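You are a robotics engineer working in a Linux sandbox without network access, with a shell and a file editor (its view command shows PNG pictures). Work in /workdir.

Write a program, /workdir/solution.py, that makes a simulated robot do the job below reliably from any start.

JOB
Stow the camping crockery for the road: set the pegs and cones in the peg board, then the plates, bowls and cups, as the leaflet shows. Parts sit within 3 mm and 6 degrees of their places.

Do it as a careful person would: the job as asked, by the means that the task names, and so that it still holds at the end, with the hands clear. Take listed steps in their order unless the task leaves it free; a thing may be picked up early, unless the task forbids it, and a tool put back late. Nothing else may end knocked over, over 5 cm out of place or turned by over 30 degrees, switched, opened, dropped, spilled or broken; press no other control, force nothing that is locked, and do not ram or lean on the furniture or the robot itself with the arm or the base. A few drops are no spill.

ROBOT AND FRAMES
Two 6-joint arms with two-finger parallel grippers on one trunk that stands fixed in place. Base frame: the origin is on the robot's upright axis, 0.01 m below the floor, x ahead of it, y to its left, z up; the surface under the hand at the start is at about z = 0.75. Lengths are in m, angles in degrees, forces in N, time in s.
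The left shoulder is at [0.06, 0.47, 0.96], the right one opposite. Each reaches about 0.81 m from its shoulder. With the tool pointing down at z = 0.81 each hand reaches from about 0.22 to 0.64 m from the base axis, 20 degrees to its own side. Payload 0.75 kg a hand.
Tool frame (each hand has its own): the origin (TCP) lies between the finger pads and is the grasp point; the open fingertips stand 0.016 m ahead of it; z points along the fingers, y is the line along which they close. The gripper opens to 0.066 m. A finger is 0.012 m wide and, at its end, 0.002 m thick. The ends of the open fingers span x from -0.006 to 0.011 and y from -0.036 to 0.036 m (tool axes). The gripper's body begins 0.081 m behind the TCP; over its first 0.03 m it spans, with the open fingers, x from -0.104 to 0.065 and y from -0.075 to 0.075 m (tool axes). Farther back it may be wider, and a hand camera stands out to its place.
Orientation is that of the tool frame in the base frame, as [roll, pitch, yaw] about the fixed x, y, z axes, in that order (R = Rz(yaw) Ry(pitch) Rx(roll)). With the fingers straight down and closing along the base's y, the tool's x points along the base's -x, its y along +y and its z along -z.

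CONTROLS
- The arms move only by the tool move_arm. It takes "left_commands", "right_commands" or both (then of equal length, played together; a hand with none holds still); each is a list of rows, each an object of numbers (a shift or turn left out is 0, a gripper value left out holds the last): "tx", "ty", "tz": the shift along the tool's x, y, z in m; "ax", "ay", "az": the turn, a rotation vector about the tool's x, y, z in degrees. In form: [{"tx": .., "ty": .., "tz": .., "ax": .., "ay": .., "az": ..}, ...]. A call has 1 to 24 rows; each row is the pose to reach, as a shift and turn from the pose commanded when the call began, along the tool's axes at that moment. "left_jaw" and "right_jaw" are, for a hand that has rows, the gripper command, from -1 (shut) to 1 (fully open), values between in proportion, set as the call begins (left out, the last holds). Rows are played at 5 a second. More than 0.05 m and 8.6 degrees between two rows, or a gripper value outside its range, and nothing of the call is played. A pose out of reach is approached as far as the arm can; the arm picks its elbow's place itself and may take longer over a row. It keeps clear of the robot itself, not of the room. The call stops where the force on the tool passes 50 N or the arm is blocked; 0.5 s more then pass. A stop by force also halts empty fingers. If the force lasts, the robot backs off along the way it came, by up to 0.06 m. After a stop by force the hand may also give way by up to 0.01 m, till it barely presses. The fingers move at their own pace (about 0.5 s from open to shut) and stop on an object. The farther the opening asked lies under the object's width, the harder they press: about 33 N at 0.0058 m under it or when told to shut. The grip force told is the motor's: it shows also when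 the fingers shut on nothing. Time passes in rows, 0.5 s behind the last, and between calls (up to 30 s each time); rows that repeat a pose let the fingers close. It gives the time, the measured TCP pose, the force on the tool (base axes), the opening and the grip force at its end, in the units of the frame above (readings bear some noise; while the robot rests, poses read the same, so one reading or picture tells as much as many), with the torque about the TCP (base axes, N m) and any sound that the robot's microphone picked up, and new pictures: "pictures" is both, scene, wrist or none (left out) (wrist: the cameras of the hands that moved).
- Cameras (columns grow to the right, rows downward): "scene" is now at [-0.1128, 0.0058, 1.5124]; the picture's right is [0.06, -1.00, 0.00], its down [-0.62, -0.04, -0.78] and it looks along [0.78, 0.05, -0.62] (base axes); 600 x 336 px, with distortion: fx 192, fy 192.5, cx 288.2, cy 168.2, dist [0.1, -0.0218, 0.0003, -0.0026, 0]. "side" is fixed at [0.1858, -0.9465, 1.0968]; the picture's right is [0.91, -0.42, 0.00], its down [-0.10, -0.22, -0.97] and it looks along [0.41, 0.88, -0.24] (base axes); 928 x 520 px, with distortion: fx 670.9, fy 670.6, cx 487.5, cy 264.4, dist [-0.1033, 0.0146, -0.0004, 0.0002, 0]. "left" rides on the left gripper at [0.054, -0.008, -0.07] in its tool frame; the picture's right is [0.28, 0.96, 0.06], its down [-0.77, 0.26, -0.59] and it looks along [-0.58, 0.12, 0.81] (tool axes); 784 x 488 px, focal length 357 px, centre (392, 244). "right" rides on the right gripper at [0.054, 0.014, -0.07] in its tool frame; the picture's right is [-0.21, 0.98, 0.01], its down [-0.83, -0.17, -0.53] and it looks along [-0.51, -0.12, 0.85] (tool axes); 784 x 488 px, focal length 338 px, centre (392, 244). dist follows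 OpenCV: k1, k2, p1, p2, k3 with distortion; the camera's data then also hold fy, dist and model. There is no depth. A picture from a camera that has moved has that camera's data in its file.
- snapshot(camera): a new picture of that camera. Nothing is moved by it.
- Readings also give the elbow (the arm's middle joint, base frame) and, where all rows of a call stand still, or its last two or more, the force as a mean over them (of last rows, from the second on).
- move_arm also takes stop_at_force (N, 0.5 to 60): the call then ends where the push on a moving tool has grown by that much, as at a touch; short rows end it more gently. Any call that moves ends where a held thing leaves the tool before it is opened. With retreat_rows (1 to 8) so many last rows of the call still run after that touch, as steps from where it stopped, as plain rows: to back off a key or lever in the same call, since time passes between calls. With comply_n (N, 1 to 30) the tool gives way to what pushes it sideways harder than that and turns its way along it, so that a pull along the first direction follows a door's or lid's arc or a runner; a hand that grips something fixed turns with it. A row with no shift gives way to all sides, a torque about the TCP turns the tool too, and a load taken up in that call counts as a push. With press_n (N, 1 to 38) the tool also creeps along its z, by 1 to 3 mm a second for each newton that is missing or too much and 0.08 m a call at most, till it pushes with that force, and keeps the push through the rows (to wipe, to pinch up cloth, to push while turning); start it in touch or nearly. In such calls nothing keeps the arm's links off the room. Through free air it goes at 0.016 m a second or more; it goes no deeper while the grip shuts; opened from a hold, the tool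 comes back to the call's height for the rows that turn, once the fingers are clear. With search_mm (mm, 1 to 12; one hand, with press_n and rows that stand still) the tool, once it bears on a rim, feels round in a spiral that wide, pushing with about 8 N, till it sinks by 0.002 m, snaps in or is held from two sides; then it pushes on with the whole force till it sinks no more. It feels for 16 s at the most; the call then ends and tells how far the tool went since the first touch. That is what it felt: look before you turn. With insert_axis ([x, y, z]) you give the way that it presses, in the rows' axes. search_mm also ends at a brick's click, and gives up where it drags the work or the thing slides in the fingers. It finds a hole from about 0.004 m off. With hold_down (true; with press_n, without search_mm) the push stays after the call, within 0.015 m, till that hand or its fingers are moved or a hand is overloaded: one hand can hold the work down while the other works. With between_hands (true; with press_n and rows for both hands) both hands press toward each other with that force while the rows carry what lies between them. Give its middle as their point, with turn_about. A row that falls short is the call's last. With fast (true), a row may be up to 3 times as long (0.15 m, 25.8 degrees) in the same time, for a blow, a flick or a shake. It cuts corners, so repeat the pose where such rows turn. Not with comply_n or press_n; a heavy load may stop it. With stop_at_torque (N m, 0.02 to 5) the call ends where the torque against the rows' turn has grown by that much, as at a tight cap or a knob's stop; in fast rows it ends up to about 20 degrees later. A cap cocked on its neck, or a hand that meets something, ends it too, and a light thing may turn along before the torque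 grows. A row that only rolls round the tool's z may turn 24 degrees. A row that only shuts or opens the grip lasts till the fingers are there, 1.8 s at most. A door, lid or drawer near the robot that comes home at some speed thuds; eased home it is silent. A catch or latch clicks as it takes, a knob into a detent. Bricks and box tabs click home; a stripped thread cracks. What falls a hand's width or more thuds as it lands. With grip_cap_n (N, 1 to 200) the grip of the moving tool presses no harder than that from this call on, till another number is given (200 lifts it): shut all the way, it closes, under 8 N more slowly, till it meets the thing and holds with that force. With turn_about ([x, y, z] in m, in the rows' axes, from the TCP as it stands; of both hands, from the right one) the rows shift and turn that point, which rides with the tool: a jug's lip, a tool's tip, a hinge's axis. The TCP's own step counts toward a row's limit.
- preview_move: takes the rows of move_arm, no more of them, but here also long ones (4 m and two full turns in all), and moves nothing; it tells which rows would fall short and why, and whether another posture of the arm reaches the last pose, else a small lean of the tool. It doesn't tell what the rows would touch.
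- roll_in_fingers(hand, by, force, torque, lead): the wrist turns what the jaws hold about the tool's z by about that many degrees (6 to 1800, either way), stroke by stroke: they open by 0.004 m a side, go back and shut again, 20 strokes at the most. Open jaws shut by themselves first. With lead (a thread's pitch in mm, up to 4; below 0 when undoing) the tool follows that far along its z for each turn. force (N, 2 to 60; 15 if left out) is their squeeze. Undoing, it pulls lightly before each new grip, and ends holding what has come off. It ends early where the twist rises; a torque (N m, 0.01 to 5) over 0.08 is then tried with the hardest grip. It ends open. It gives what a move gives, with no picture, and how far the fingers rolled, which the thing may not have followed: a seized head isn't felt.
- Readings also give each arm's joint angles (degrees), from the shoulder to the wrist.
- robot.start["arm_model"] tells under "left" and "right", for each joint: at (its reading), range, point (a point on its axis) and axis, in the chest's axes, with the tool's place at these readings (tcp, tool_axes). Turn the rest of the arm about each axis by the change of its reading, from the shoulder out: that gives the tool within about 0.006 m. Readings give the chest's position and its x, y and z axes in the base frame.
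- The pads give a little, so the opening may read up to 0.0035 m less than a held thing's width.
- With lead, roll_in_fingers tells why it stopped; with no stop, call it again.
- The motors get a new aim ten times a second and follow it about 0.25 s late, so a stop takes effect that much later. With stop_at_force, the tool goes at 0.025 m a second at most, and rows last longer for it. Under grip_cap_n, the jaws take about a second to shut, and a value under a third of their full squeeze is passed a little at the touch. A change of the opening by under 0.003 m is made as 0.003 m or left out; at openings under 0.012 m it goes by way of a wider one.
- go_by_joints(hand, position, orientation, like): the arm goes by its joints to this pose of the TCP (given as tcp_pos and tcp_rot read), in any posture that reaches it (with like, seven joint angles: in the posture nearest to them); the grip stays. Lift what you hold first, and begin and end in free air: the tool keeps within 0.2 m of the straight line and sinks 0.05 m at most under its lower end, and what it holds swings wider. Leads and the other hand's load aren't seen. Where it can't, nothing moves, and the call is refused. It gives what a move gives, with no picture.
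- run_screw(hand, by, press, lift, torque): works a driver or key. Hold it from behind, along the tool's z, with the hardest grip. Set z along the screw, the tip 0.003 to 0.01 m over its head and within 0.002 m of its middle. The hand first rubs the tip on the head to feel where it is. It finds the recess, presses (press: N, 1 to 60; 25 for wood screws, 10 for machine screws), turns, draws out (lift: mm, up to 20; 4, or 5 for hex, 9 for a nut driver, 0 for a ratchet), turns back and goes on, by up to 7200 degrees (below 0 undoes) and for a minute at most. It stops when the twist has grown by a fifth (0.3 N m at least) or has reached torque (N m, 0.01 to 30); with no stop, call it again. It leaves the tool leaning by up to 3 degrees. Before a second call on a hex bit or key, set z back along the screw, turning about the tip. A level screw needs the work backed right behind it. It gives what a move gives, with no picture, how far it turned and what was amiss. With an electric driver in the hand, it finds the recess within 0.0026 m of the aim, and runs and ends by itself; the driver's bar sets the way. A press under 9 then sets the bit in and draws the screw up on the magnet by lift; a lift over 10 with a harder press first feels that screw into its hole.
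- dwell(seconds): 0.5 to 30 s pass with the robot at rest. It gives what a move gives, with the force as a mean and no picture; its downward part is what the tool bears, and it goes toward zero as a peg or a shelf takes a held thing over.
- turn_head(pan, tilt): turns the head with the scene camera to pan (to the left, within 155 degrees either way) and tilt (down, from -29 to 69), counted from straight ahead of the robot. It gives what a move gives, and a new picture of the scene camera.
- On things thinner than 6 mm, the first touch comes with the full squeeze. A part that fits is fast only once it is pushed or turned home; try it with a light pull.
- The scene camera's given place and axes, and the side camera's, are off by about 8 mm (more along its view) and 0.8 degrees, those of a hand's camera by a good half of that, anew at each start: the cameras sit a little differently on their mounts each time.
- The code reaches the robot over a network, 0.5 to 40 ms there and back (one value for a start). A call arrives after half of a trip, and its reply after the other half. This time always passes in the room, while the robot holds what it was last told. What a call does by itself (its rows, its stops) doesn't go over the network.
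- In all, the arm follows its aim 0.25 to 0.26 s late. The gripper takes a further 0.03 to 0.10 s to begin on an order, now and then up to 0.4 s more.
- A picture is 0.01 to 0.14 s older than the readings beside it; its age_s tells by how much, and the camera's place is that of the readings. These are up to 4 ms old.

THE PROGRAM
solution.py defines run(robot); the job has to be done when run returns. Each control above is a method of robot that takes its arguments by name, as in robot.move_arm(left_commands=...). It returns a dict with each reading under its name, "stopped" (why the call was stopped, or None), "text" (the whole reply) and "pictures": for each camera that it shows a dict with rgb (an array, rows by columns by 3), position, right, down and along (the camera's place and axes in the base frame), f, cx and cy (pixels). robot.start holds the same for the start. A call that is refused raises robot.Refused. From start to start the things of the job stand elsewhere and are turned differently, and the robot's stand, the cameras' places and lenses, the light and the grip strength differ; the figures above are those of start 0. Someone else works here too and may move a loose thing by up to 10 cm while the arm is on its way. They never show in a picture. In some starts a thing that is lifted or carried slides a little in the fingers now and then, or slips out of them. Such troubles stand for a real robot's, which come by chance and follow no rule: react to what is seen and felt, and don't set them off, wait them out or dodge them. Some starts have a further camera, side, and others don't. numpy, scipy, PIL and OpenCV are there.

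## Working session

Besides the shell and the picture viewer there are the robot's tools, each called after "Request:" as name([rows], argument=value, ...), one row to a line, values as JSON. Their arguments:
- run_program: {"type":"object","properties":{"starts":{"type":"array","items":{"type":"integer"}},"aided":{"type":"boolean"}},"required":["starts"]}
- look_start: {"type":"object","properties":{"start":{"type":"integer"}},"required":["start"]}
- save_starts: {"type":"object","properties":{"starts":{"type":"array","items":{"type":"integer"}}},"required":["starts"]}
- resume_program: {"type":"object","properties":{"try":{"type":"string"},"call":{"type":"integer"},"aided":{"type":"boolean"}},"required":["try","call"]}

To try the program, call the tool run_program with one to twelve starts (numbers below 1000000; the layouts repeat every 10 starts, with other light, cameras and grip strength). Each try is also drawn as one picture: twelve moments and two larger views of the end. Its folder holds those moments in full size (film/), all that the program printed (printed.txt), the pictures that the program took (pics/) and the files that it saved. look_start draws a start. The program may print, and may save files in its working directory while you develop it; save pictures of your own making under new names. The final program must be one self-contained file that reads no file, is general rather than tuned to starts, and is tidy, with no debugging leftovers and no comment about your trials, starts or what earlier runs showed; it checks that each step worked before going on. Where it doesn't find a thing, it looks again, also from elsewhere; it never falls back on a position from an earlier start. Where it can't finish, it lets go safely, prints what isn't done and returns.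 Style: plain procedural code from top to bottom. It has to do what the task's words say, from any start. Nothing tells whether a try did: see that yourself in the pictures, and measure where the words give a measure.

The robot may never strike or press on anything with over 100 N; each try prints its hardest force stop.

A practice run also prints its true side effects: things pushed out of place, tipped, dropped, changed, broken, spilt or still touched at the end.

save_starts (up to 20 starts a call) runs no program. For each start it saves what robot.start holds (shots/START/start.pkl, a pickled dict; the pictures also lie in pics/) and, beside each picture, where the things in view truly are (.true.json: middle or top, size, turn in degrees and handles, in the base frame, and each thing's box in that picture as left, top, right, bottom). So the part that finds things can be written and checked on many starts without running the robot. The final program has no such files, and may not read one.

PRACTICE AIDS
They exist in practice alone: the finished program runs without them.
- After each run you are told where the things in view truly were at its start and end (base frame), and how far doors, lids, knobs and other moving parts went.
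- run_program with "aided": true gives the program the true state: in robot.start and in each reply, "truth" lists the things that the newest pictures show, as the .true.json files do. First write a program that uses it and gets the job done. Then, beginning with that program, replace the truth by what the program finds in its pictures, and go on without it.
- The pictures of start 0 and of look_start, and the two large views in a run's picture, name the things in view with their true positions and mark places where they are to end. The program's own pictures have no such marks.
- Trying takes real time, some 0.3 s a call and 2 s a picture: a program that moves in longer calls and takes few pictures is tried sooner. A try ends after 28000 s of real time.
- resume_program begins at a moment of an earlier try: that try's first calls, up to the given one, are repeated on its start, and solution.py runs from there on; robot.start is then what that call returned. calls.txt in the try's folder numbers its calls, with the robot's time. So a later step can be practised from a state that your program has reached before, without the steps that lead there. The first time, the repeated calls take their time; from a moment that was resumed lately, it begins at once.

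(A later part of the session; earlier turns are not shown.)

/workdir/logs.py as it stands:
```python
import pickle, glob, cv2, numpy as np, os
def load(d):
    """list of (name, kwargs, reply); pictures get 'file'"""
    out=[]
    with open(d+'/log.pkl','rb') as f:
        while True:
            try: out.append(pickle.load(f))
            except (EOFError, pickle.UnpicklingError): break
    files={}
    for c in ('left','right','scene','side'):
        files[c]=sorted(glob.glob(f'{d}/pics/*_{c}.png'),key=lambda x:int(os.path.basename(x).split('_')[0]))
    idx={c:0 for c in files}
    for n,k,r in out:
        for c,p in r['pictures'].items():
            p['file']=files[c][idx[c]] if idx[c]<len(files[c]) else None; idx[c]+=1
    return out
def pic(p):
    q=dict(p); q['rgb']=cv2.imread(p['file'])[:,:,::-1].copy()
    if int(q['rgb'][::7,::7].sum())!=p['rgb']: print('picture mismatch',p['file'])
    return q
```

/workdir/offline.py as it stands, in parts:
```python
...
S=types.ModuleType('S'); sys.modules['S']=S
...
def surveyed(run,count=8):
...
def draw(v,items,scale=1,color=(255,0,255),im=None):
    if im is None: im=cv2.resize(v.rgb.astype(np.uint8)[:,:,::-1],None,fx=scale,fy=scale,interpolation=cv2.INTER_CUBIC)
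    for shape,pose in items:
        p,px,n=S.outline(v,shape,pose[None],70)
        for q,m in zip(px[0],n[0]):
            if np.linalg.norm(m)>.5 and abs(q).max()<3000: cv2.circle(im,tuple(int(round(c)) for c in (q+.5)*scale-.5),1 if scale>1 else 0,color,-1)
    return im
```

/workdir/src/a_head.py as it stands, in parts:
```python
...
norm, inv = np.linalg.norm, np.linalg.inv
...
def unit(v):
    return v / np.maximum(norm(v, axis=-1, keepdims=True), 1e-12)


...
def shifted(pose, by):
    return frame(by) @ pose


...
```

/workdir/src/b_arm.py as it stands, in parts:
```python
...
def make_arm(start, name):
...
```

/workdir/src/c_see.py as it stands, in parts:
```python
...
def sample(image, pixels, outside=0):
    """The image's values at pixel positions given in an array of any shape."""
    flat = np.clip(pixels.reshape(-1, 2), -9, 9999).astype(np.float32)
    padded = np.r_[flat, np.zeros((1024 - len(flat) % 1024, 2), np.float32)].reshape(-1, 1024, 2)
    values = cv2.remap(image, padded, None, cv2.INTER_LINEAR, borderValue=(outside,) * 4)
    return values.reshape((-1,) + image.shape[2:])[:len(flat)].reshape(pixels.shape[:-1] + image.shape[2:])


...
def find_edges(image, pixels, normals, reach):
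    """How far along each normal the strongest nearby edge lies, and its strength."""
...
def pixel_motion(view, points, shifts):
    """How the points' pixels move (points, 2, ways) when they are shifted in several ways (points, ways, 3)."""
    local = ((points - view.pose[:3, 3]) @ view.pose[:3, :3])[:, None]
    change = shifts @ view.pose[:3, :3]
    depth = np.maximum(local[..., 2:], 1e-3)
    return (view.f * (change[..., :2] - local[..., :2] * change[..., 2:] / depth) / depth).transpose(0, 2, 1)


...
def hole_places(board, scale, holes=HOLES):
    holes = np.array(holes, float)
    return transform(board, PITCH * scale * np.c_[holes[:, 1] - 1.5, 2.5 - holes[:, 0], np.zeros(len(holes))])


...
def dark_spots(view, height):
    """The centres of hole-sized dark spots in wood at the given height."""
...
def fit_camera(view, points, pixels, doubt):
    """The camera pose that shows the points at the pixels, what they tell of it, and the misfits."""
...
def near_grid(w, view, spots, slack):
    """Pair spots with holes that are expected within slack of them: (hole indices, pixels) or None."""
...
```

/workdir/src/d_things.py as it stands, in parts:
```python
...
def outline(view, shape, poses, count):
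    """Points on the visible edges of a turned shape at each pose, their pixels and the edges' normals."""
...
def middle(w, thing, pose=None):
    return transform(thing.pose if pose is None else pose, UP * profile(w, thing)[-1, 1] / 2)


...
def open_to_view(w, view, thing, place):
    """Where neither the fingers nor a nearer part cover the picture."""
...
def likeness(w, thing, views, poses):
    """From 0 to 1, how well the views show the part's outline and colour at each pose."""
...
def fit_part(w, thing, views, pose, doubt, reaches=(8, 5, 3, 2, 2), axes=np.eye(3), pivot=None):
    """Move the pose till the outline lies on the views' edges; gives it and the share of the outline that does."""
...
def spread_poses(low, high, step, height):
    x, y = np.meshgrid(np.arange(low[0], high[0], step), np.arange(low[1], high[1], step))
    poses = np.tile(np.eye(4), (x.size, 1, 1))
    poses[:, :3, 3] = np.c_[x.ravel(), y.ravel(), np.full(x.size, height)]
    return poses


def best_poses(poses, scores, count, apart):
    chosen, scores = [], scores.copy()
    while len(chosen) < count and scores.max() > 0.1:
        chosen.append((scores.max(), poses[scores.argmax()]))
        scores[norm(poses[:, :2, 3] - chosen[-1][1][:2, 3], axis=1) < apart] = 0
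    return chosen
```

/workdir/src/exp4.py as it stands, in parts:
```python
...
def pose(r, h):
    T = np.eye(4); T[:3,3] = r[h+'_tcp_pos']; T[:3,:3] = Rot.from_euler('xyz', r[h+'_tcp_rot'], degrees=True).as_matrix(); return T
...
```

```bash
cd /workdir && python3 - <<'EOF'
import cv2, numpy as np
def crop(f,x,y,wd,h,sc):
    im=cv2.imread(f)[::-1,::-1]
    return cv2.resize(im[y:y+h,x:x+wd],(900,600),interpolation=cv2.INTER_CUBIC)
d='runs/008_start9/pics/'
a=crop(d+'057_right.png',290,230,300,200,3)
b=crop(d+'050_right.png',480,220,300,200,3)
c=crop(d+'026_left.png',380,190,300,200,3)
e=crop(d+'011_left.png',0,280,300,200,3)
cv2.imwrite('v/a.png',np.vstack([np.hstack([a,b]),np.hstack([c,e])]))
EOF
cat shots/0/pics/000_side.true.json | head -c 2500
```

```text
{"time_s": 0.0, "things": [{"name": "peg board", "centre": [0.483, -0.034, 0.761], "size": [0.357, 0.251, 0.023], "yaw": -90.0, "tilt": 0, "foot_top_z": [0.75, 0.773], "box": [307, 284, 546, 397]}, {"name": "crockery peg", "centre": [0.4, 0.235, 0.798], "size": [0.013, 0.013, 0.086], "yaw": -90.0, "tilt": 0, "foot_top_z": [0.755, 0.84], "box": [315, 246, 323, 286]}, {"name": "crockery peg", "centre": [0.4, 0.189, 0.798], "size": [0.013, 0.013, 0.086], "yaw": -90.0, "tilt": 0, "foot_top_z": [0.755, 0.84], "box": [320, 252, 330, 292]}, {"name": "crockery peg", "centre": [0.446, 0.235, 0.798], "size": [0.013, 0.013, 0.086], "yaw": -90.0, "tilt": 0, "foot_top_z": [0.755, 0.84], "box": [341, 244, 348, 283]}, {"name": "crockery peg", "centre": [0.445, 0.189, 0.798], "size": [0.013, 0.013, 0.086], "yaw": -90.0, "tilt": 0, "foot_top_z": [0.755, 0.84], "box": [347, 249, 356, 290]}, {"name": "crockery peg", "centre": [0.492, 0.235, 0.798], "size": [0.013, 0.013, 0.086], "yaw": -90.0, "tilt": 0, "foot_top_z": [0.755, 0.84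], "box": [366, 242, 374, 281]}, {"name": "crockery peg", "centre": [0.491, 0.189, 0.798], "size": [0.013, 0.013, 0.086], "yaw": -90.0, "tilt": 0, "foot_top_z": [0.755, 0.84], "box": [372, 246, 381, 287]}, {"name": "crockery peg", "centre": [0.537, 0.234, 0.798], "size": [0.013, 0.013, 0.086], "yaw": -90.0, "tilt": 0, "foot_top_z": [0.755, 0.84], "box": [390, 240, 398, 278]}, {"name": "crockery peg", "centre": [0.537, 0.188, 0.798], "size": [0.013, 0.013, 0.086], "yaw": -90.0, "tilt": 0, "foot_top_z": [0.755, 0.84], "box": [397, 244, 406, 284]}, {"name": "cup cone", "centre": [0.381, -0.266, 0.782], "size": [0.045, 0.045, 0.055], "yaw": -94.0, "tilt": 0, "foot_top_z": [0.755, 0.81], "box": [373, 359, 413, 405]}, {"name": "camping cup", "centre": [0.61, -0.37, 0.787], "size": [0.063, 0.063, 0.074], "yaw": -87.0, "tilt": 180, "foot_top_z": [0.75, 0.823], "box": [587, 342, 643, 423]}, {"name": "cup cone", "centre": [0.458, -0.271, 0.782], "size": [0.045, 0.045, 0.055], "yaw": -94.0, "tilt": 0, "foot_top_z": [0.755, 0.81], "box": [438, 350, 478, 392]}, {"name": "camping cup", "centre": [0.512, -0.363, 0.787], "size": [0.063, 0.063, 0.074], "yaw": -95.0, "tilt": 180, "foot_top_z": [0.75, 0.823], "box": [507, 354, 566, 440]}, {"name": "cup cone", "centre": [0.534, -0.277, 0.782], "size": [0.045, 0.045, 0.055], "yaw": -94.0, "tilt": 0, "foot_top_z": [0.755, 0.81], "box": [500, 342, 535, 384]}, {"name": "camping cup", "centre": [0.415, -0.4, 0.787], "size": 
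```

View /workdir/v/a.png

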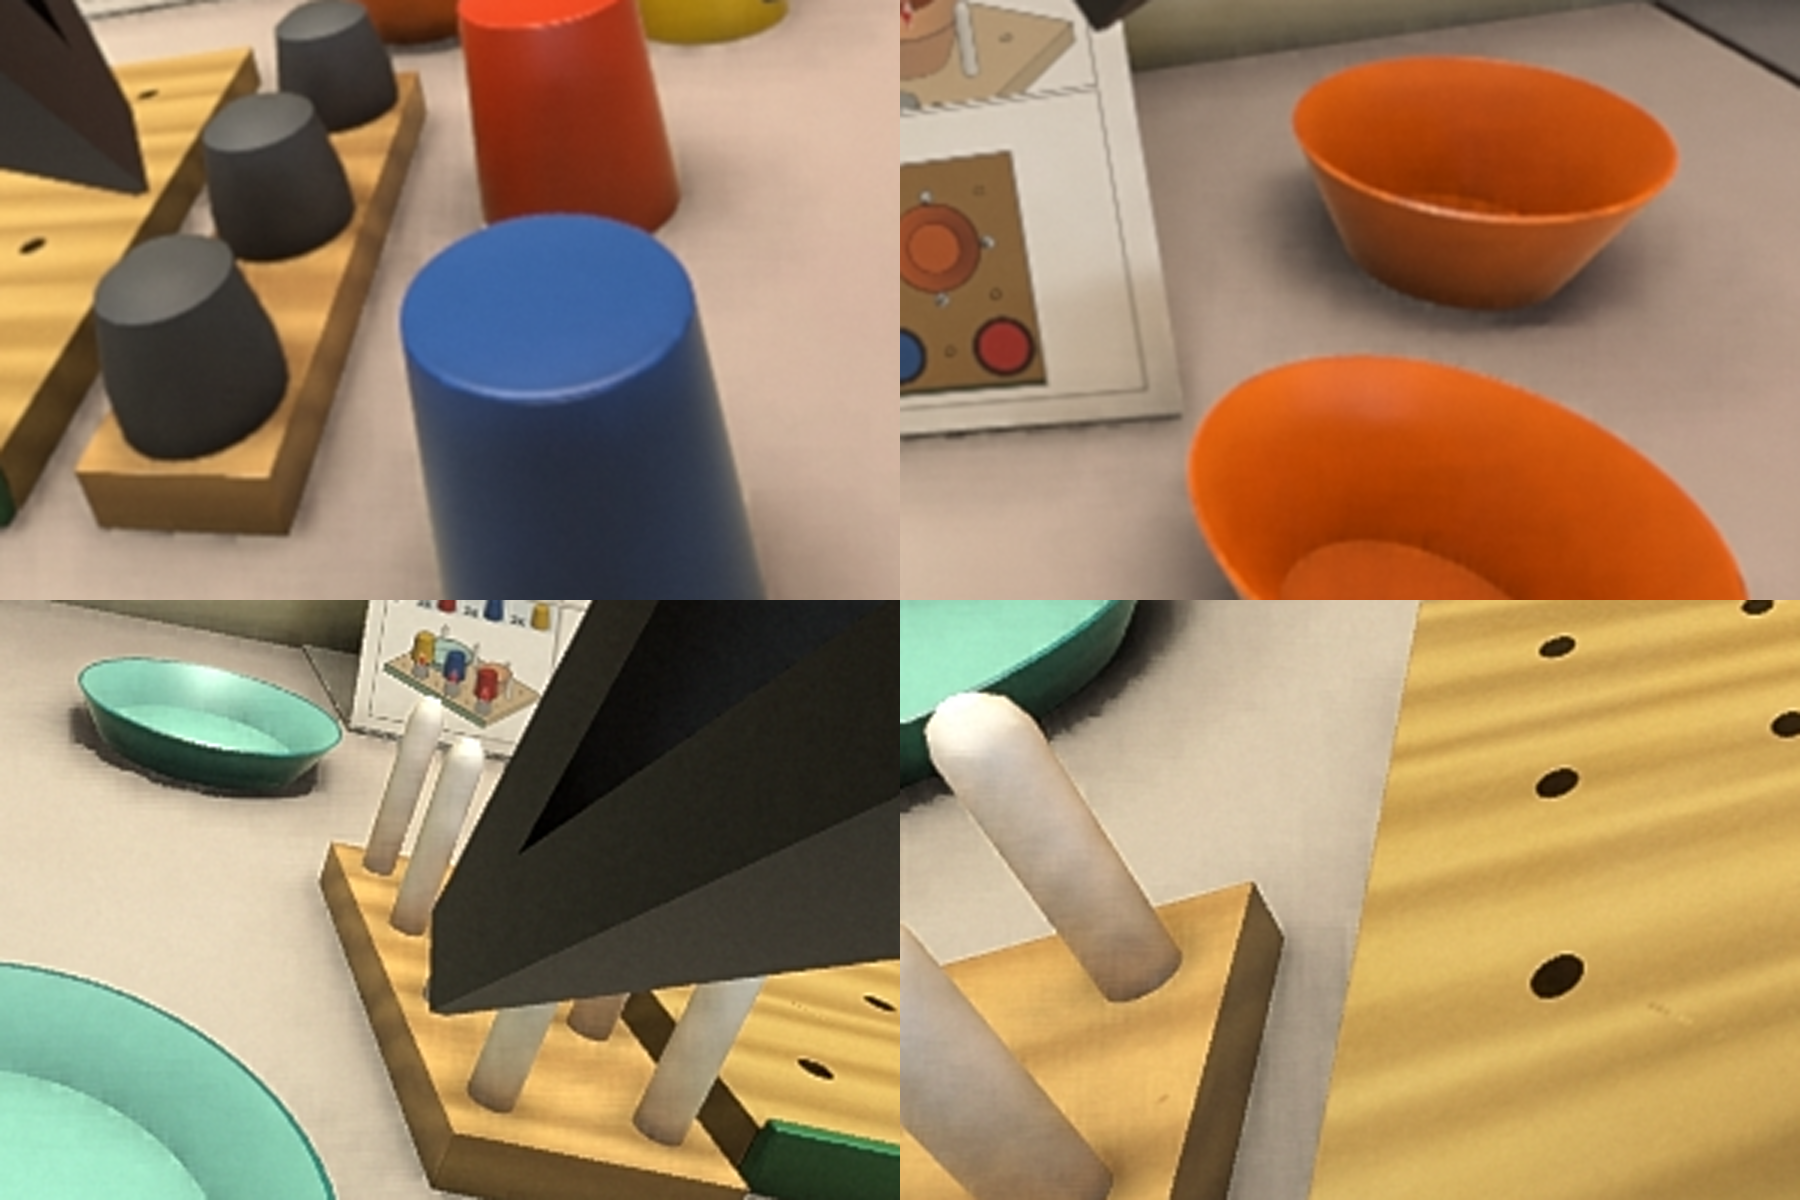

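```bash
cd /workdir && cat > an9.py <<'EOF'
from offline import *
import time, io, contextlib
from scipy.optimize import least_squares
S.PROFILES['cone']=[(22,0),(19,26),(15,40)]
data={}
for run in sys.argv[1:]:
    with contextlib.redirect_stdout(io.StringIO()): w,L,V=surveyed(run)
    for arm in w.arms:
        for v in V[arm.name]:
            m=S.near_grid(w,v,S.dark_spots(v,w.board[2,3]),0.006)
            if m is not None: v.pose=S.fit_camera(v,S.hole_places(w.board,w.scale)[m[0]],m[1],0.0007)[0]
    table=w.board[2,3]-S.BOARD_THICKNESS*w.scale
    for kind,colour,arm,n,lift,step in [('peg','white','left',6,0.018,0.0025),('plate','teal','left',2,0,0.003),('cone','grey','right',3,0.018,0.003),('bowl','orange','right',2,0,0.003),('cup','red','right',1,0,0.003),('cup','yellow','right',1,0,0.003),('cup','blue','right',1,0,0.003)]:
        th=S.Record(kind=kind,colour=colour,holder=None,pose=None)
        poses=S.spread_poses([0.25,0.05] if arm=='left' else [0.25,-0.52],[0.85,0.52 if kind!='peg' else .3] if arm=='left' else [0.85,-0.1],step,table+lift*w.scale)
        sc=S.likeness(w,th,V[arm][:8],poses)
        for s,p in S.best_poses(poses,sc,n,0.025):
            q,sh=S.fit_part(w,th,V[arm][:8],p,np.array([.005,.005,0,0,0,0]),(4,3,2))
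            t=S.Record(kind=kind,colour=colour,holder=None,pose=q); w.things.append(t)
            data.setdefault(kind,[]).append((w,t,V[arm],run))
for kind,allitems in data.items():
  for sel in sys.argv[1:]+[None]:
    items=[i for i in allitems if sel is None or i[3]==sel]
    P=np.array(S.PROFILES[kind],float)
    for it,reach in enumerate((5,4,3,2,2)):
        obs=[]
        for j,(w,t,vs,_) in enumerate(items):
            for v in vs:
                m=S.open_to_view(w,v,t,S.middle(w,t))
                shape=P*S.MM*w.scale
                pts,px,n=(e[0] for e in S.outline(v,shape,t.pose[None],110))
                seen=S.sample(m,px)*np.linalg.norm(n,axis=1)>.9
                if seen.sum()<20: continue
                pts,px,n=pts[seen],px[seen],n[seen]
                off,st=S.find_edges(v.rgb,px,n,reach)
                loc=pts-t.pose[:3,3]; rad=S.unit(loc*[1,1,0])
                W=np.stack([np.interp(loc[:,2],shape[:,1],np.eye(len(P))[k]) for k in range(len(P))],1)
                sh=np.concatenate([W[:,:,None]*rad[:,None],W[:,:,None]*S.UP,np.broadcast_to(np.eye(3),(len(pts),3,3))],1)*S.MM
                J=np.einsum('na,nai->ni',n,S.pixel_motion(v,pts,sh))
                A=np.zeros((len(pts),2*len(P)+3*len(items))); A[:,:2*len(P)]=J[:,:-3]; A[:,2*len(P)+3*j:2*len(P)+3*j+3]=J[:,-3:]
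                obs.append((A,off,st**2/(st**2+25)))
        A,o,f=(np.concatenate(e) for e in zip(*obs))
        pr=np.full(A.shape[1],.05); pr[len(P)]=1e9; pr[2*len(P)+2::3]=1
        x=np.zeros(A.shape[1])
        for wd in (reach,reach/2,reach/3):
            Wt=A.T*f/(1+((o-A@x)/wd)**2)**2
            x=np.linalg.solve(Wt@A+np.diag(pr),Wt@o)
        P=P+x[:2*len(P)].reshape(2,-1).T
        for j,(w,t,vs,_) in enumerate(items): t.pose=S.shifted(t.pose,x[2*len(P)+3*j:][:3]*S.MM)
    print(kind,sel,P.round(1).tolist(),'inl %.2f'%np.mean(abs(o-A@x)<1),'z',np.round([(t.pose[2,3]-w.board[2,3])/w.scale*1000 for w,t,_,_ in items][:8],1))
EOF
python3 an9.py runs/008_start{1,2,7,9}
```

```text
peg runs/008_start1 [[6.1, 0.0], [6.2, 65.1], [2.5, 70.1]] inl 0.96 z [0.4 0.1 0.4 0.5 0.4 0.2]
peg runs/008_start2 [[6.1, 0.0], [6.2, 65.3], [2.7, 70.0]] inl 0.89 z [ 0.2 -0.   0.1 -0.8  0.4  0.2]
peg runs/008_start7 [[6.1, 0.0], [6.2, 65.4], [2.5, 70.1]] inl 0.98 z [0.4 0.3 0.3 0.3 0.4 0.3]
peg runs/008_start9 [[6.1, 0.0], [6.2, 64.8], [2.7, 70.1]] inl 0.94 z [0.2 0.2 0.2 0.1 0.1 0.5]
peg None [[6.1, 0.0], [6.2, 65.2], [2.6, 70.1]] inl 0.94 z [0.4 0.1 0.3 0.5 0.3 0.1 0.2 0. ]
plate runs/008_start1 [[40.7, -0.0], [69.3, 31.9]] inl 0.84 z [-24.2 -23.5]
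plate runs/008_start2 [[46.7, -0.0], [69.9, 28.8]] inl 0.81 z [-21.1 -21.5]
plate runs/008_start7 [[43.1, -0.0], [69.6, 34.9]] inl 0.80 z [-26.5 -26.5]
plate runs/008_start9 [[44.8, -0.0], [69.9, 30.2]] inl 0.86 z [-23.1 -23.1]
plate None [[50.5, 0.0], [69.9, 30.2]] inl 0.86 z [-23.  -23.  -22.8 -23.1 -22.7 -22.6 -23.2 -23.5]
cone runs/008_start1 [[21.7, 0.0], [21.9, 11.7], [16.9, 35.7]] inl 0.97 z [0.4 0.4 0.3]
cone runs/008_start2 [[21.7, 0.0], [21.9, 11.3], [16.9, 35.9]] inl 0.97 z [0.4 0.4 0.2]
cone runs/008_start7 [[21.7, 0.0], [21.9, 11.5], [16.9, 35.8]] inl 0.97 z [0.3 0.2 0.3]
cone runs/008_start9 [[21.6, 0.0], [21.7, 11.4], [16.9, 35.3]] inl 0.97 z [0.6 0.5 0.6]
cone None [[21.7, 0.0], [21.8, 11.5], [16.9, 35.7]] inl 0.97 z [0.4 0.4 0.3 0.5 0.5 0.3 0.4 0.3]
bowl runs/008_start1 [[28.9, -0.0], [46.9, 47.8]] inl 0.92 z [-18.8 -18.5]
bowl runs/008_start2 [[29.2, -0.0], [46.9, 47.5]] inl 0.95 z [-18.4 -17.9]
bowl runs/008_start7 [[29.1, -0.0], [46.8, 47.4]] inl 0.92 z [-18.5 -18.4]
bowl runs/008_start9 [[29.5, -0.0], [46.8, 46.7]] inl 0.94 z [-18.2 -18.1]
bowl None [[29.2, 0.0], [46.8, 47.3]] inl 0.94 z [-18.3 -18.  -18.2 -17.6 -18.5 -18.4 -18.7 -18.6]
cup runs/008_start1 [[30.7, -0.0], [24.8, 71.2]] inl 0.98 z [-18.6 -18.7 -18.4]
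cup runs/008_start2 [[30.7, -0.0], [24.8, 71.4]] inl 0.96 z [-18.5 -18.4 -18.5]
cup runs/008_start7 [[30.6, -0.0], [24.7, 71.4]] inl 0.98 z [-18.7 -18.9 -17.7]
cup runs/008_start9 [[30.4, -0.0], [24.7, 71.2]] inl 0.98 z [-18.6 -18.5 -18.4]
cup None [[30.6, -0.0], [24.7, 71.3]] inl 0.97 z [-18.7 -18.7 -18.4 -18.4 -18.2 -18.5 -18.6 -18.8]
```

```bash
cd /workdir && sed -e 's/pr\[2\*len(P)+2::3\]=1/pr[2*len(P)+2::3]=1e6/' -e "s/^for kind,allitems in data.items():/S.PROFILES['plate']=[(56,0),(70,25.5)]\nfor kind,allitems in list(data.items())[1:2]:/" an9.py > an10.py && cat >> an10.py <<'EOF'
w,t,vs,_=items[-2]
v=vs[-1]
im=draw(v,[(P*S.MM*w.scale,t.pose) for w,t,_,_ in items[-2:]],3)[::-1,::-1]
cv2.imwrite('v/a.png',im[500:,600:1900])
EOF
python3 an10.py runs/008_start{1,2,7,9}; python3 - <<'EOF'
import json,glob
for f in sorted(glob.glob('/workdir/shots/*/pics/000_*.true.json')):
    T=json.load(open(f))['things']
    b=[t for t in T if t['name']=='peg board']; p=[t for t in T if 'plate' in t['name'] or 'bowl' in t['name']]
    if b and p: print(f,b[0]['size'],[(q['name'],q['size'],q['foot_top_z']) for q in p])
EOF
```

```text
plate runs/008_start1 [[54.6, -0.0], [69.9, 25.3]] inl 0.90 z [-18. -18.]
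plate runs/008_start2 [[54.8, 0.0], [70.0, 25.1]] inl 0.92 z [-18. -18.]
plate runs/008_start7 [[54.4, -0.0], [69.9, 25.6]] inl 0.93 z [-18. -18.]
plate runs/008_start9 [[54.7, -0.0], [69.9, 25.1]] inl 0.92 z [-18. -18.]
plate None [[54.6, -0.0], [69.9, 25.3]] inl 0.92 z [-18. -18. -18. -18. -18. -18. -18. -18.]
/workdir/shots/0/pics/000_left.true.json [0.357, 0.251, 0.023] [('camping plate', [0.143, 0.143, 0.028], [0.75, 0.778])]
/workdir/shots/0/pics/000_right.true.json [0.357, 0.251, 0.023] [('camping plate', [0.143, 0.143, 0.028], [0.75, 0.778])]
/workdir/shots/0/pics/000_scene.true.json [0.357, 0.251, 0.023] [('camping plate', [0.143, 0.143, 0.028], [0.75, 0.778])]
/workdir/shots/0/pics/000_side.true.json [0.357, 0.251, 0.023] [('camping plate', [0.143, 0.143, 0.028], [0.75, 0.778])]
/workdir/shots/10/pics/000_left.true.json [0.357, 0.251, 0.023] [('camping plate', [0.143, 0.143, 0.028], [0.75, 0.778])]
/workdir/shots/10/pics/000_right.true.json [0.357, 0.251, 0.023] [('camping plate', [0.143, 0.143, 0.028], [0.75, 0.778])]
/workdir/shots/10/pics/000_scene.true.json [0.357, 0.251, 0.023] [('camping plate', [0.143, 0.143, 0.028], [0.75, 0.778])]
/workdir/shots/10/pics/000_side.true.json [0.357, 0.251, 0.023] [('camping plate', [0.143, 0.143, 0.028], [0.75, 0.778])]
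/workdir/shots/13/pics/000_left.true.json [0.325, 0.229, 0.021] [('camping plate', [0.13, 0.13, 0.026], [0.749, 0.774])]
/workdir/shots/13/pics/000_right.true.json [0.325, 0.229, 0.021] [('camping plate', [0.13, 0.13, 0.026], [0.749, 0.774])]
/workdir/shots/13/pics/000_scene.true.json [0.325, 0.229, 0.021] [('camping plate', [0.13, 0.13, 0.026], [0.749, 0.774])]
/workdir/shots/13/pics/000_side.true.json [0.325, 0.229, 0.021] [('camping plate', [0.13, 0.13, 0.026], [0.749, 0.774])]
/workdir/shots/14/pics/000_left.true.json [0.33, 0.232, 0.022] [('camping plate', [0.132, 0.132, 0.026], [0.749, 0.775])]
/workdir/shots/14/pics/000_right.true.json [0.33, 0.232, 0.022] [('camping plate', [0.132, 0.132, 0.026], [0.749, 0.775])]
/workdir/shots/14/pics/000_scene.true.json [0.33, 0.232, 0.022] [('camping plate', [0.132, 0.132, 0.026], [0.749, 0.775])]
/workdir/shots/14/pics/000_side.true.json [0.33, 0.232, 0.022] [('camping plate', [0.132, 0.132, 0.026], [0.749, 0.775])]
/workdir/shots/15/pics/000_left.true.json [0.368, 0.258, 0.024] [('camping plate', [0.147, 0.147, 0.029], [0.747, 0.776])]
/workdir/shots/15/pics/000_right.true.json [0.368, 0.258, 0.024] [('camping plate', [0.147, 0.147, 0.029], [0.747, 0.776])]
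/workdir/shots/15/pics/000_scene.true.json [0.368, 0.258, 0.024] [('camping plate', [0.147, 0.147, 0.029], [0.747, 0.776])]
/workdir/shots/15/pics/000_side.true.json [0.368, 0.258, 0.024] [('camping plate', [0.147, 0.147, 0.029], [0.747, 0.776])]
/workdir/shots/16/pics/000_left.true.json [0.332, 0.233, 0.022] [('camping plate', [0.133, 0.133, 0.026], [0.74, 0.766])]
/workdir/shots/16/pics/000_right.true.json [0.332, 0.233, 0.022] [('camping plate', [0.133, 0.133, 0.026], [0.74, 0.766])]
/workdir/shots/16/pics/000_scene.true.json [0.332, 0.233, 0.022] [('camping plate', [0.133, 0.133, 0.026], [0.74, 0.766])]
/workdir/shots/16/pics/000_side.true.json [0.332, 0.233, 0.022] [('camping plate', [0.133, 0.133, 0.026], [0.74, 0.766])]
/workdir/shots/18/pics/000_left.true.json [0.339, 0.239, 0.022] [('camping plate', [0.136, 0.136, 0.027], [0.745, 0.772])]
/workdir/shots/18/pics/000_right.true.json [0.339, 0.239, 0.022] [('camping plate', [0.136, 0.136, 0.027], [0.745, 0.772])]
/workdir/shots/18/pics/000_scene.true.json [0.339, 0.239, 0.022] [('camping plate', [0.136, 0.136, 0.027], [0.745, 0.772])]
/workdir/shots/18/pics/000_side.true.json [0.339, 0.239, 0.022] [('camping plate', [0.136, 0.136, 0.027], [0.745, 0.772])]
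/workdir/shots/3/pics/000_left.true.json [0.325, 0.229, 0.021] [('camping plate', [0.13, 0.13, 0.026], [0.749, 0.774])]
/workdir/shots/3/pics/000_right.true.json [0.325, 0.229, 0.021] [('camping plate', [0.13, 0.13, 0.026], [0.749, 0.774])]
/workdir/shots/3/pics/000_scene.true.json [0.325, 0.229, 0.021] [('camping plate', [0.13, 0.13, 0.026], [0.749, 0.774])]
/workdir/shots/3/pics/000_side.true.json [0.325, 0.229, 0.021] [('camping plate', [0.13, 0.13, 0.026], [0.749, 0.774])]
/workdir/shots/4/pics/000_left.true.json [0.33, 0.232, 0.022] [('camping plate', [0.132, 0.132, 0.026], [0.749, 0.775])]
/workdir/shots/4/pics/000_right.true.json [0.33, 0.232, 0.022] [('camping plate', [0.132, 0.132, 0.026], [0.749, 0.775])]
/workdir/shots/4/pics/000_scene.true.json [0.33, 0.232, 0.022] [('camping plate', [0.132, 0.132, 0.026], [0.749, 0.775])]
/workdir/shots/4/pics/000_side.true.json [0.33, 0.232, 0.022] [('camping plate', [0.132, 0.132, 0.026], [0.749, 0.775])]
/workdir/shots/5/pics/000_left.true.json [0.368, 0.258, 0.024] [('camping plate', [0.147, 0.147, 0.029], [0.747, 0.776])]
/workdir/shots/5/pics/000_right.true.json [0.368, 0.258, 0.024] [('camping plate', [0.147, 0.147, 0.029], [0.747, 0.776])]
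/workdir/shots/5/pics/000_scene.true.json [0.368, 0.258, 0.024] [('camping plate', [0.147, 0.147, 0.029], [0.747, 0.776])]
/workdir/shots/5/pics/000_side.true.json [0.368, 0.258, 0.024] [('camping plate', [0.147, 0.147, 0.029], [0.747, 0.776])]
/workdir/shots/6/pics/000_left.true.json [0.332, 0.233, 0.022] [('camping plate', [0.133, 0.133, 0.026], [0.74, 0.766])]
/workdir/shots/6/pics/000_right.true.json [0.332, 0.233, 0.022] [('camping plate', [0.133, 0.133, 0.026], [0.74, 0.766])]
/workdir/shots/6/pics/000_scene.true.json [0.332, 0.233, 0.022] [('camping plate', [0.133, 0.133, 0.026], [0.74, 0.766])]
/workdir/shots/6/pics/000_side.true.json [0.332, 0.233, 0.022] [('camping plate', [0.133, 0.133, 0.026], [0.74, 0.766])]
/workdir/shots/8/pics/000_left.true.json [0.339, 0.239, 0.022] [('camping plate', [0.136, 0.136, 0.027], [0.745, 0.772])]
/workdir/shots/8/pics/000_right.true.json [0.339, 0.239, 0.022] [('camping plate', [0.136, 0.136, 0.027], [0.745, 0.772])]
/workdir/shots/8/pics/000_scene.true.json [0.339, 0.239, 0.022] [('camping plate', [0.136, 0.136, 0.027], [0.745, 0.772])]
/workdir/shots/8/pics/000_side.true.json [0.339, 0.239, 0.022] [('camping plate', [0.136, 0.136, 0.027], [0.745, 0.772])]
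```

View /workdir/v/a.png

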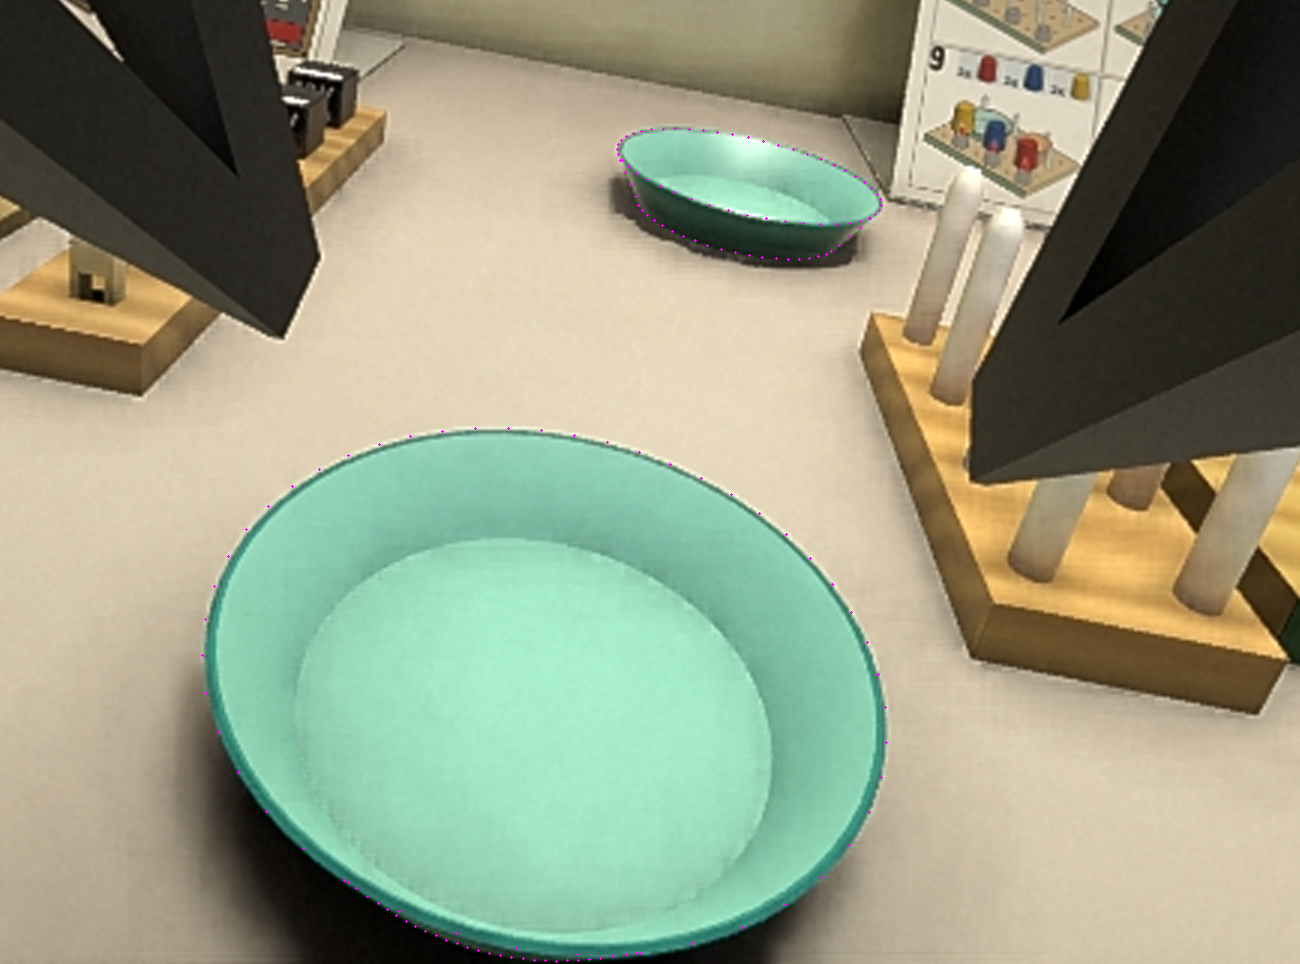

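```bash
cd /workdir && python3 - <<'EOF'
import pickle,numpy as np,glob
np.set_printoptions(suppress=True,precision=3,linewidth=200)
s=pickle.load(open('shots/0/start.pkl','rb'))
for k,v in s['arm_model']['left'].items(): print(k,np.array(v).tolist())
import offline as O
for i in range(20):
    s=pickle.load(open(f'shots/{i}/start.pkl','rb'))
    o=[]
    for n in ('left','right'):
        a=O.S.make_arm(s,n); m=a.mount; p=s['pictures'][n]
        o+=[m[:3,3]*1000//1,'pitch %.0f yaw %.0f roll %.0f f %.0f'%(np.degrees(np.arctan2(-m[0,2],m[2,2])),np.degrees(np.arcsin(m[1,2])),np.degrees(np.arcsin(m[1,1])),p['f']),p['rgb'].shape[:2]]
    print(i,*o)
EOF
```

```text
at [53.63, 24.72, 0.0, 60.55, -0.04, 95.78, 53.36]
range [[-175.0, 175.0], [-104.0, 70.0], [0.0, 0.0], [2.0, 178.0], [-175.0, 175.0], [-105.0, 126.0], [-175.0, 175.0]]
point [[0.06, 0.47, -0.048], [0.06, 0.47, 0.0], [0.06, 0.47, 0.0], [0.1665, 0.3254, 0.2476], [0.2847, 0.1649, 0.2641], [0.3438, 0.0847, 0.2723], [0.3427, 0.0863, 0.1676]]
axis [[0.0, 0.0, -1.0], [0.8052, 0.593, 0.0], [0.0, 0.0, 0.0], [0.8052, 0.593, 0.0], [-0.591, 0.8025, -0.0824], [0.8052, 0.5931, 0.0007], [0.0103, -0.0151, 0.9998]]
slides [False, False, False, False, False, False, False]
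tcp [0.3418, 0.0877, 0.0726]
tool_axes [[-0.9999, 0.0038, 0.0096], [0.004, 0.9999, 0.0151], [-0.0095, 0.0151, -0.9998]]
0 [ 52.  -9. -70.] pitch 35 yaw 7 roll 15 f 357 (488, 784) [ 54.  14. -70.] pitch 31 yaw -7 roll -10 f 338 (488, 784)
1 [ 45. -16. -68.] pitch 32 yaw 11 roll 18 f 386 (488, 784) [ 50.  13. -67.] pitch 36 yaw -11 roll -8 f 364 (488, 784)
2 [ 51. -10. -66.] pitch 36 yaw 6 roll 8 f 412 (488, 784) [ 53.  20. -70.] pitch 32 yaw -7 roll -17 f 414 (488, 784)
3 [ 52. -17. -70.] pitch 41 yaw 7 roll 6 f 354 (488, 784) [ 50.  17. -69.] pitch 31 yaw -9 roll -17 f 352 (488, 784)
4 [ 43. -14. -65.] pitch 35 yaw 13 roll 15 f 334 (488, 784) [ 47.   8. -67.] pitch 31 yaw -8 roll -9 f 383 (488, 784)
5 [ 48.  -7. -67.] pitch 36 yaw 12 roll 15 f 373 (488, 784) [ 52.  14. -66.] pitch 39 yaw -12 roll -12 f 356 (488, 784)
6 [ 46. -17. -68.] pitch 35 yaw 12 roll 14 f 334 (488, 784) [ 53.  20. -71.] pitch 41 yaw -6 roll -8 f 369 (488, 784)
7 [ 49. -15. -68.] pitch 38 yaw 11 roll 8 f 408 (488, 784) [ 46.  10. -66.] pitch 33 yaw -12 roll -7 f 390 (488, 784)
8 [ 45.  -8. -67.] pitch 33 yaw 6 roll 17 f 362 (488, 784) [ 46.  18. -67.] pitch 39 yaw -13 roll -16 f 407 (488, 784)
9 [ 50. -11. -69.] pitch 34 yaw 10 roll 10 f 345 (488, 784) [ 53.  18. -70.] pitch 33 yaw -4 roll -17 f 347 (488, 784)
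10 [ 45. -13. -66.] pitch 38 yaw 11 roll 6 f 402 (488, 784) [ 49.   7. -67.] pitch 40 yaw -7 roll -12 f 393 (488, 784)
11 [ 52. -16. -70.] pitch 31 yaw 9 roll 9 f 392 (488, 784) [ 48.  16. -68.] pitch 36 yaw -8 roll -10 f 352 (488, 784)
12 [ 52. -20. -70.] pitch 39 yaw 13 roll 9 f 347 (488, 784) [ 48.  10. -70.] pitch 34 yaw -5 roll -9 f 350 (488, 784)
13 [ 48. -12. -69.] pitch 39 yaw 8 roll 10 f 384 (488, 784) [ 54.  10. -66.] pitch 36 yaw -7 roll -6 f 379 (488, 784)
14 [ 46. -12. -67.] pitch 37 yaw 7 roll 14 f 362 (488, 784) [ 48.  15. -70.] pitch 31 yaw -8 roll -11 f 410 (488, 784)
15 [ 49. -18. -66.] pitch 37 yaw 13 roll 13 f 417 (488, 784) [ 48.  15. -69.] pitch 40 yaw -6 roll -7 f 406 (488, 784)
16 [ 48. -17. -68.] pitch 34 yaw 5 roll 15 f 378 (488, 784) [ 47.  13. -69.] pitch 33 yaw -8 roll -15 f 338 (488, 784)
17 [ 46. -11. -65.] pitch 39 yaw 9 roll 7 f 412 (488, 784) [ 51.  17. -67.] pitch 33 yaw -7 roll -11 f 369 (488, 784)
18 [ 48. -16. -68.] pitch 40 yaw 7 roll 15 f 353 (488, 784) [ 53.  14. -69.] pitch 39 yaw -12 roll -14 f 406 (488, 784)
19 [ 50. -16. -66.] pitch 35 yaw 9 roll 16 f 388 (488, 784) [ 47.  10. -68.] pitch 35 yaw -11 roll -8 f 357 (488, 784)
```

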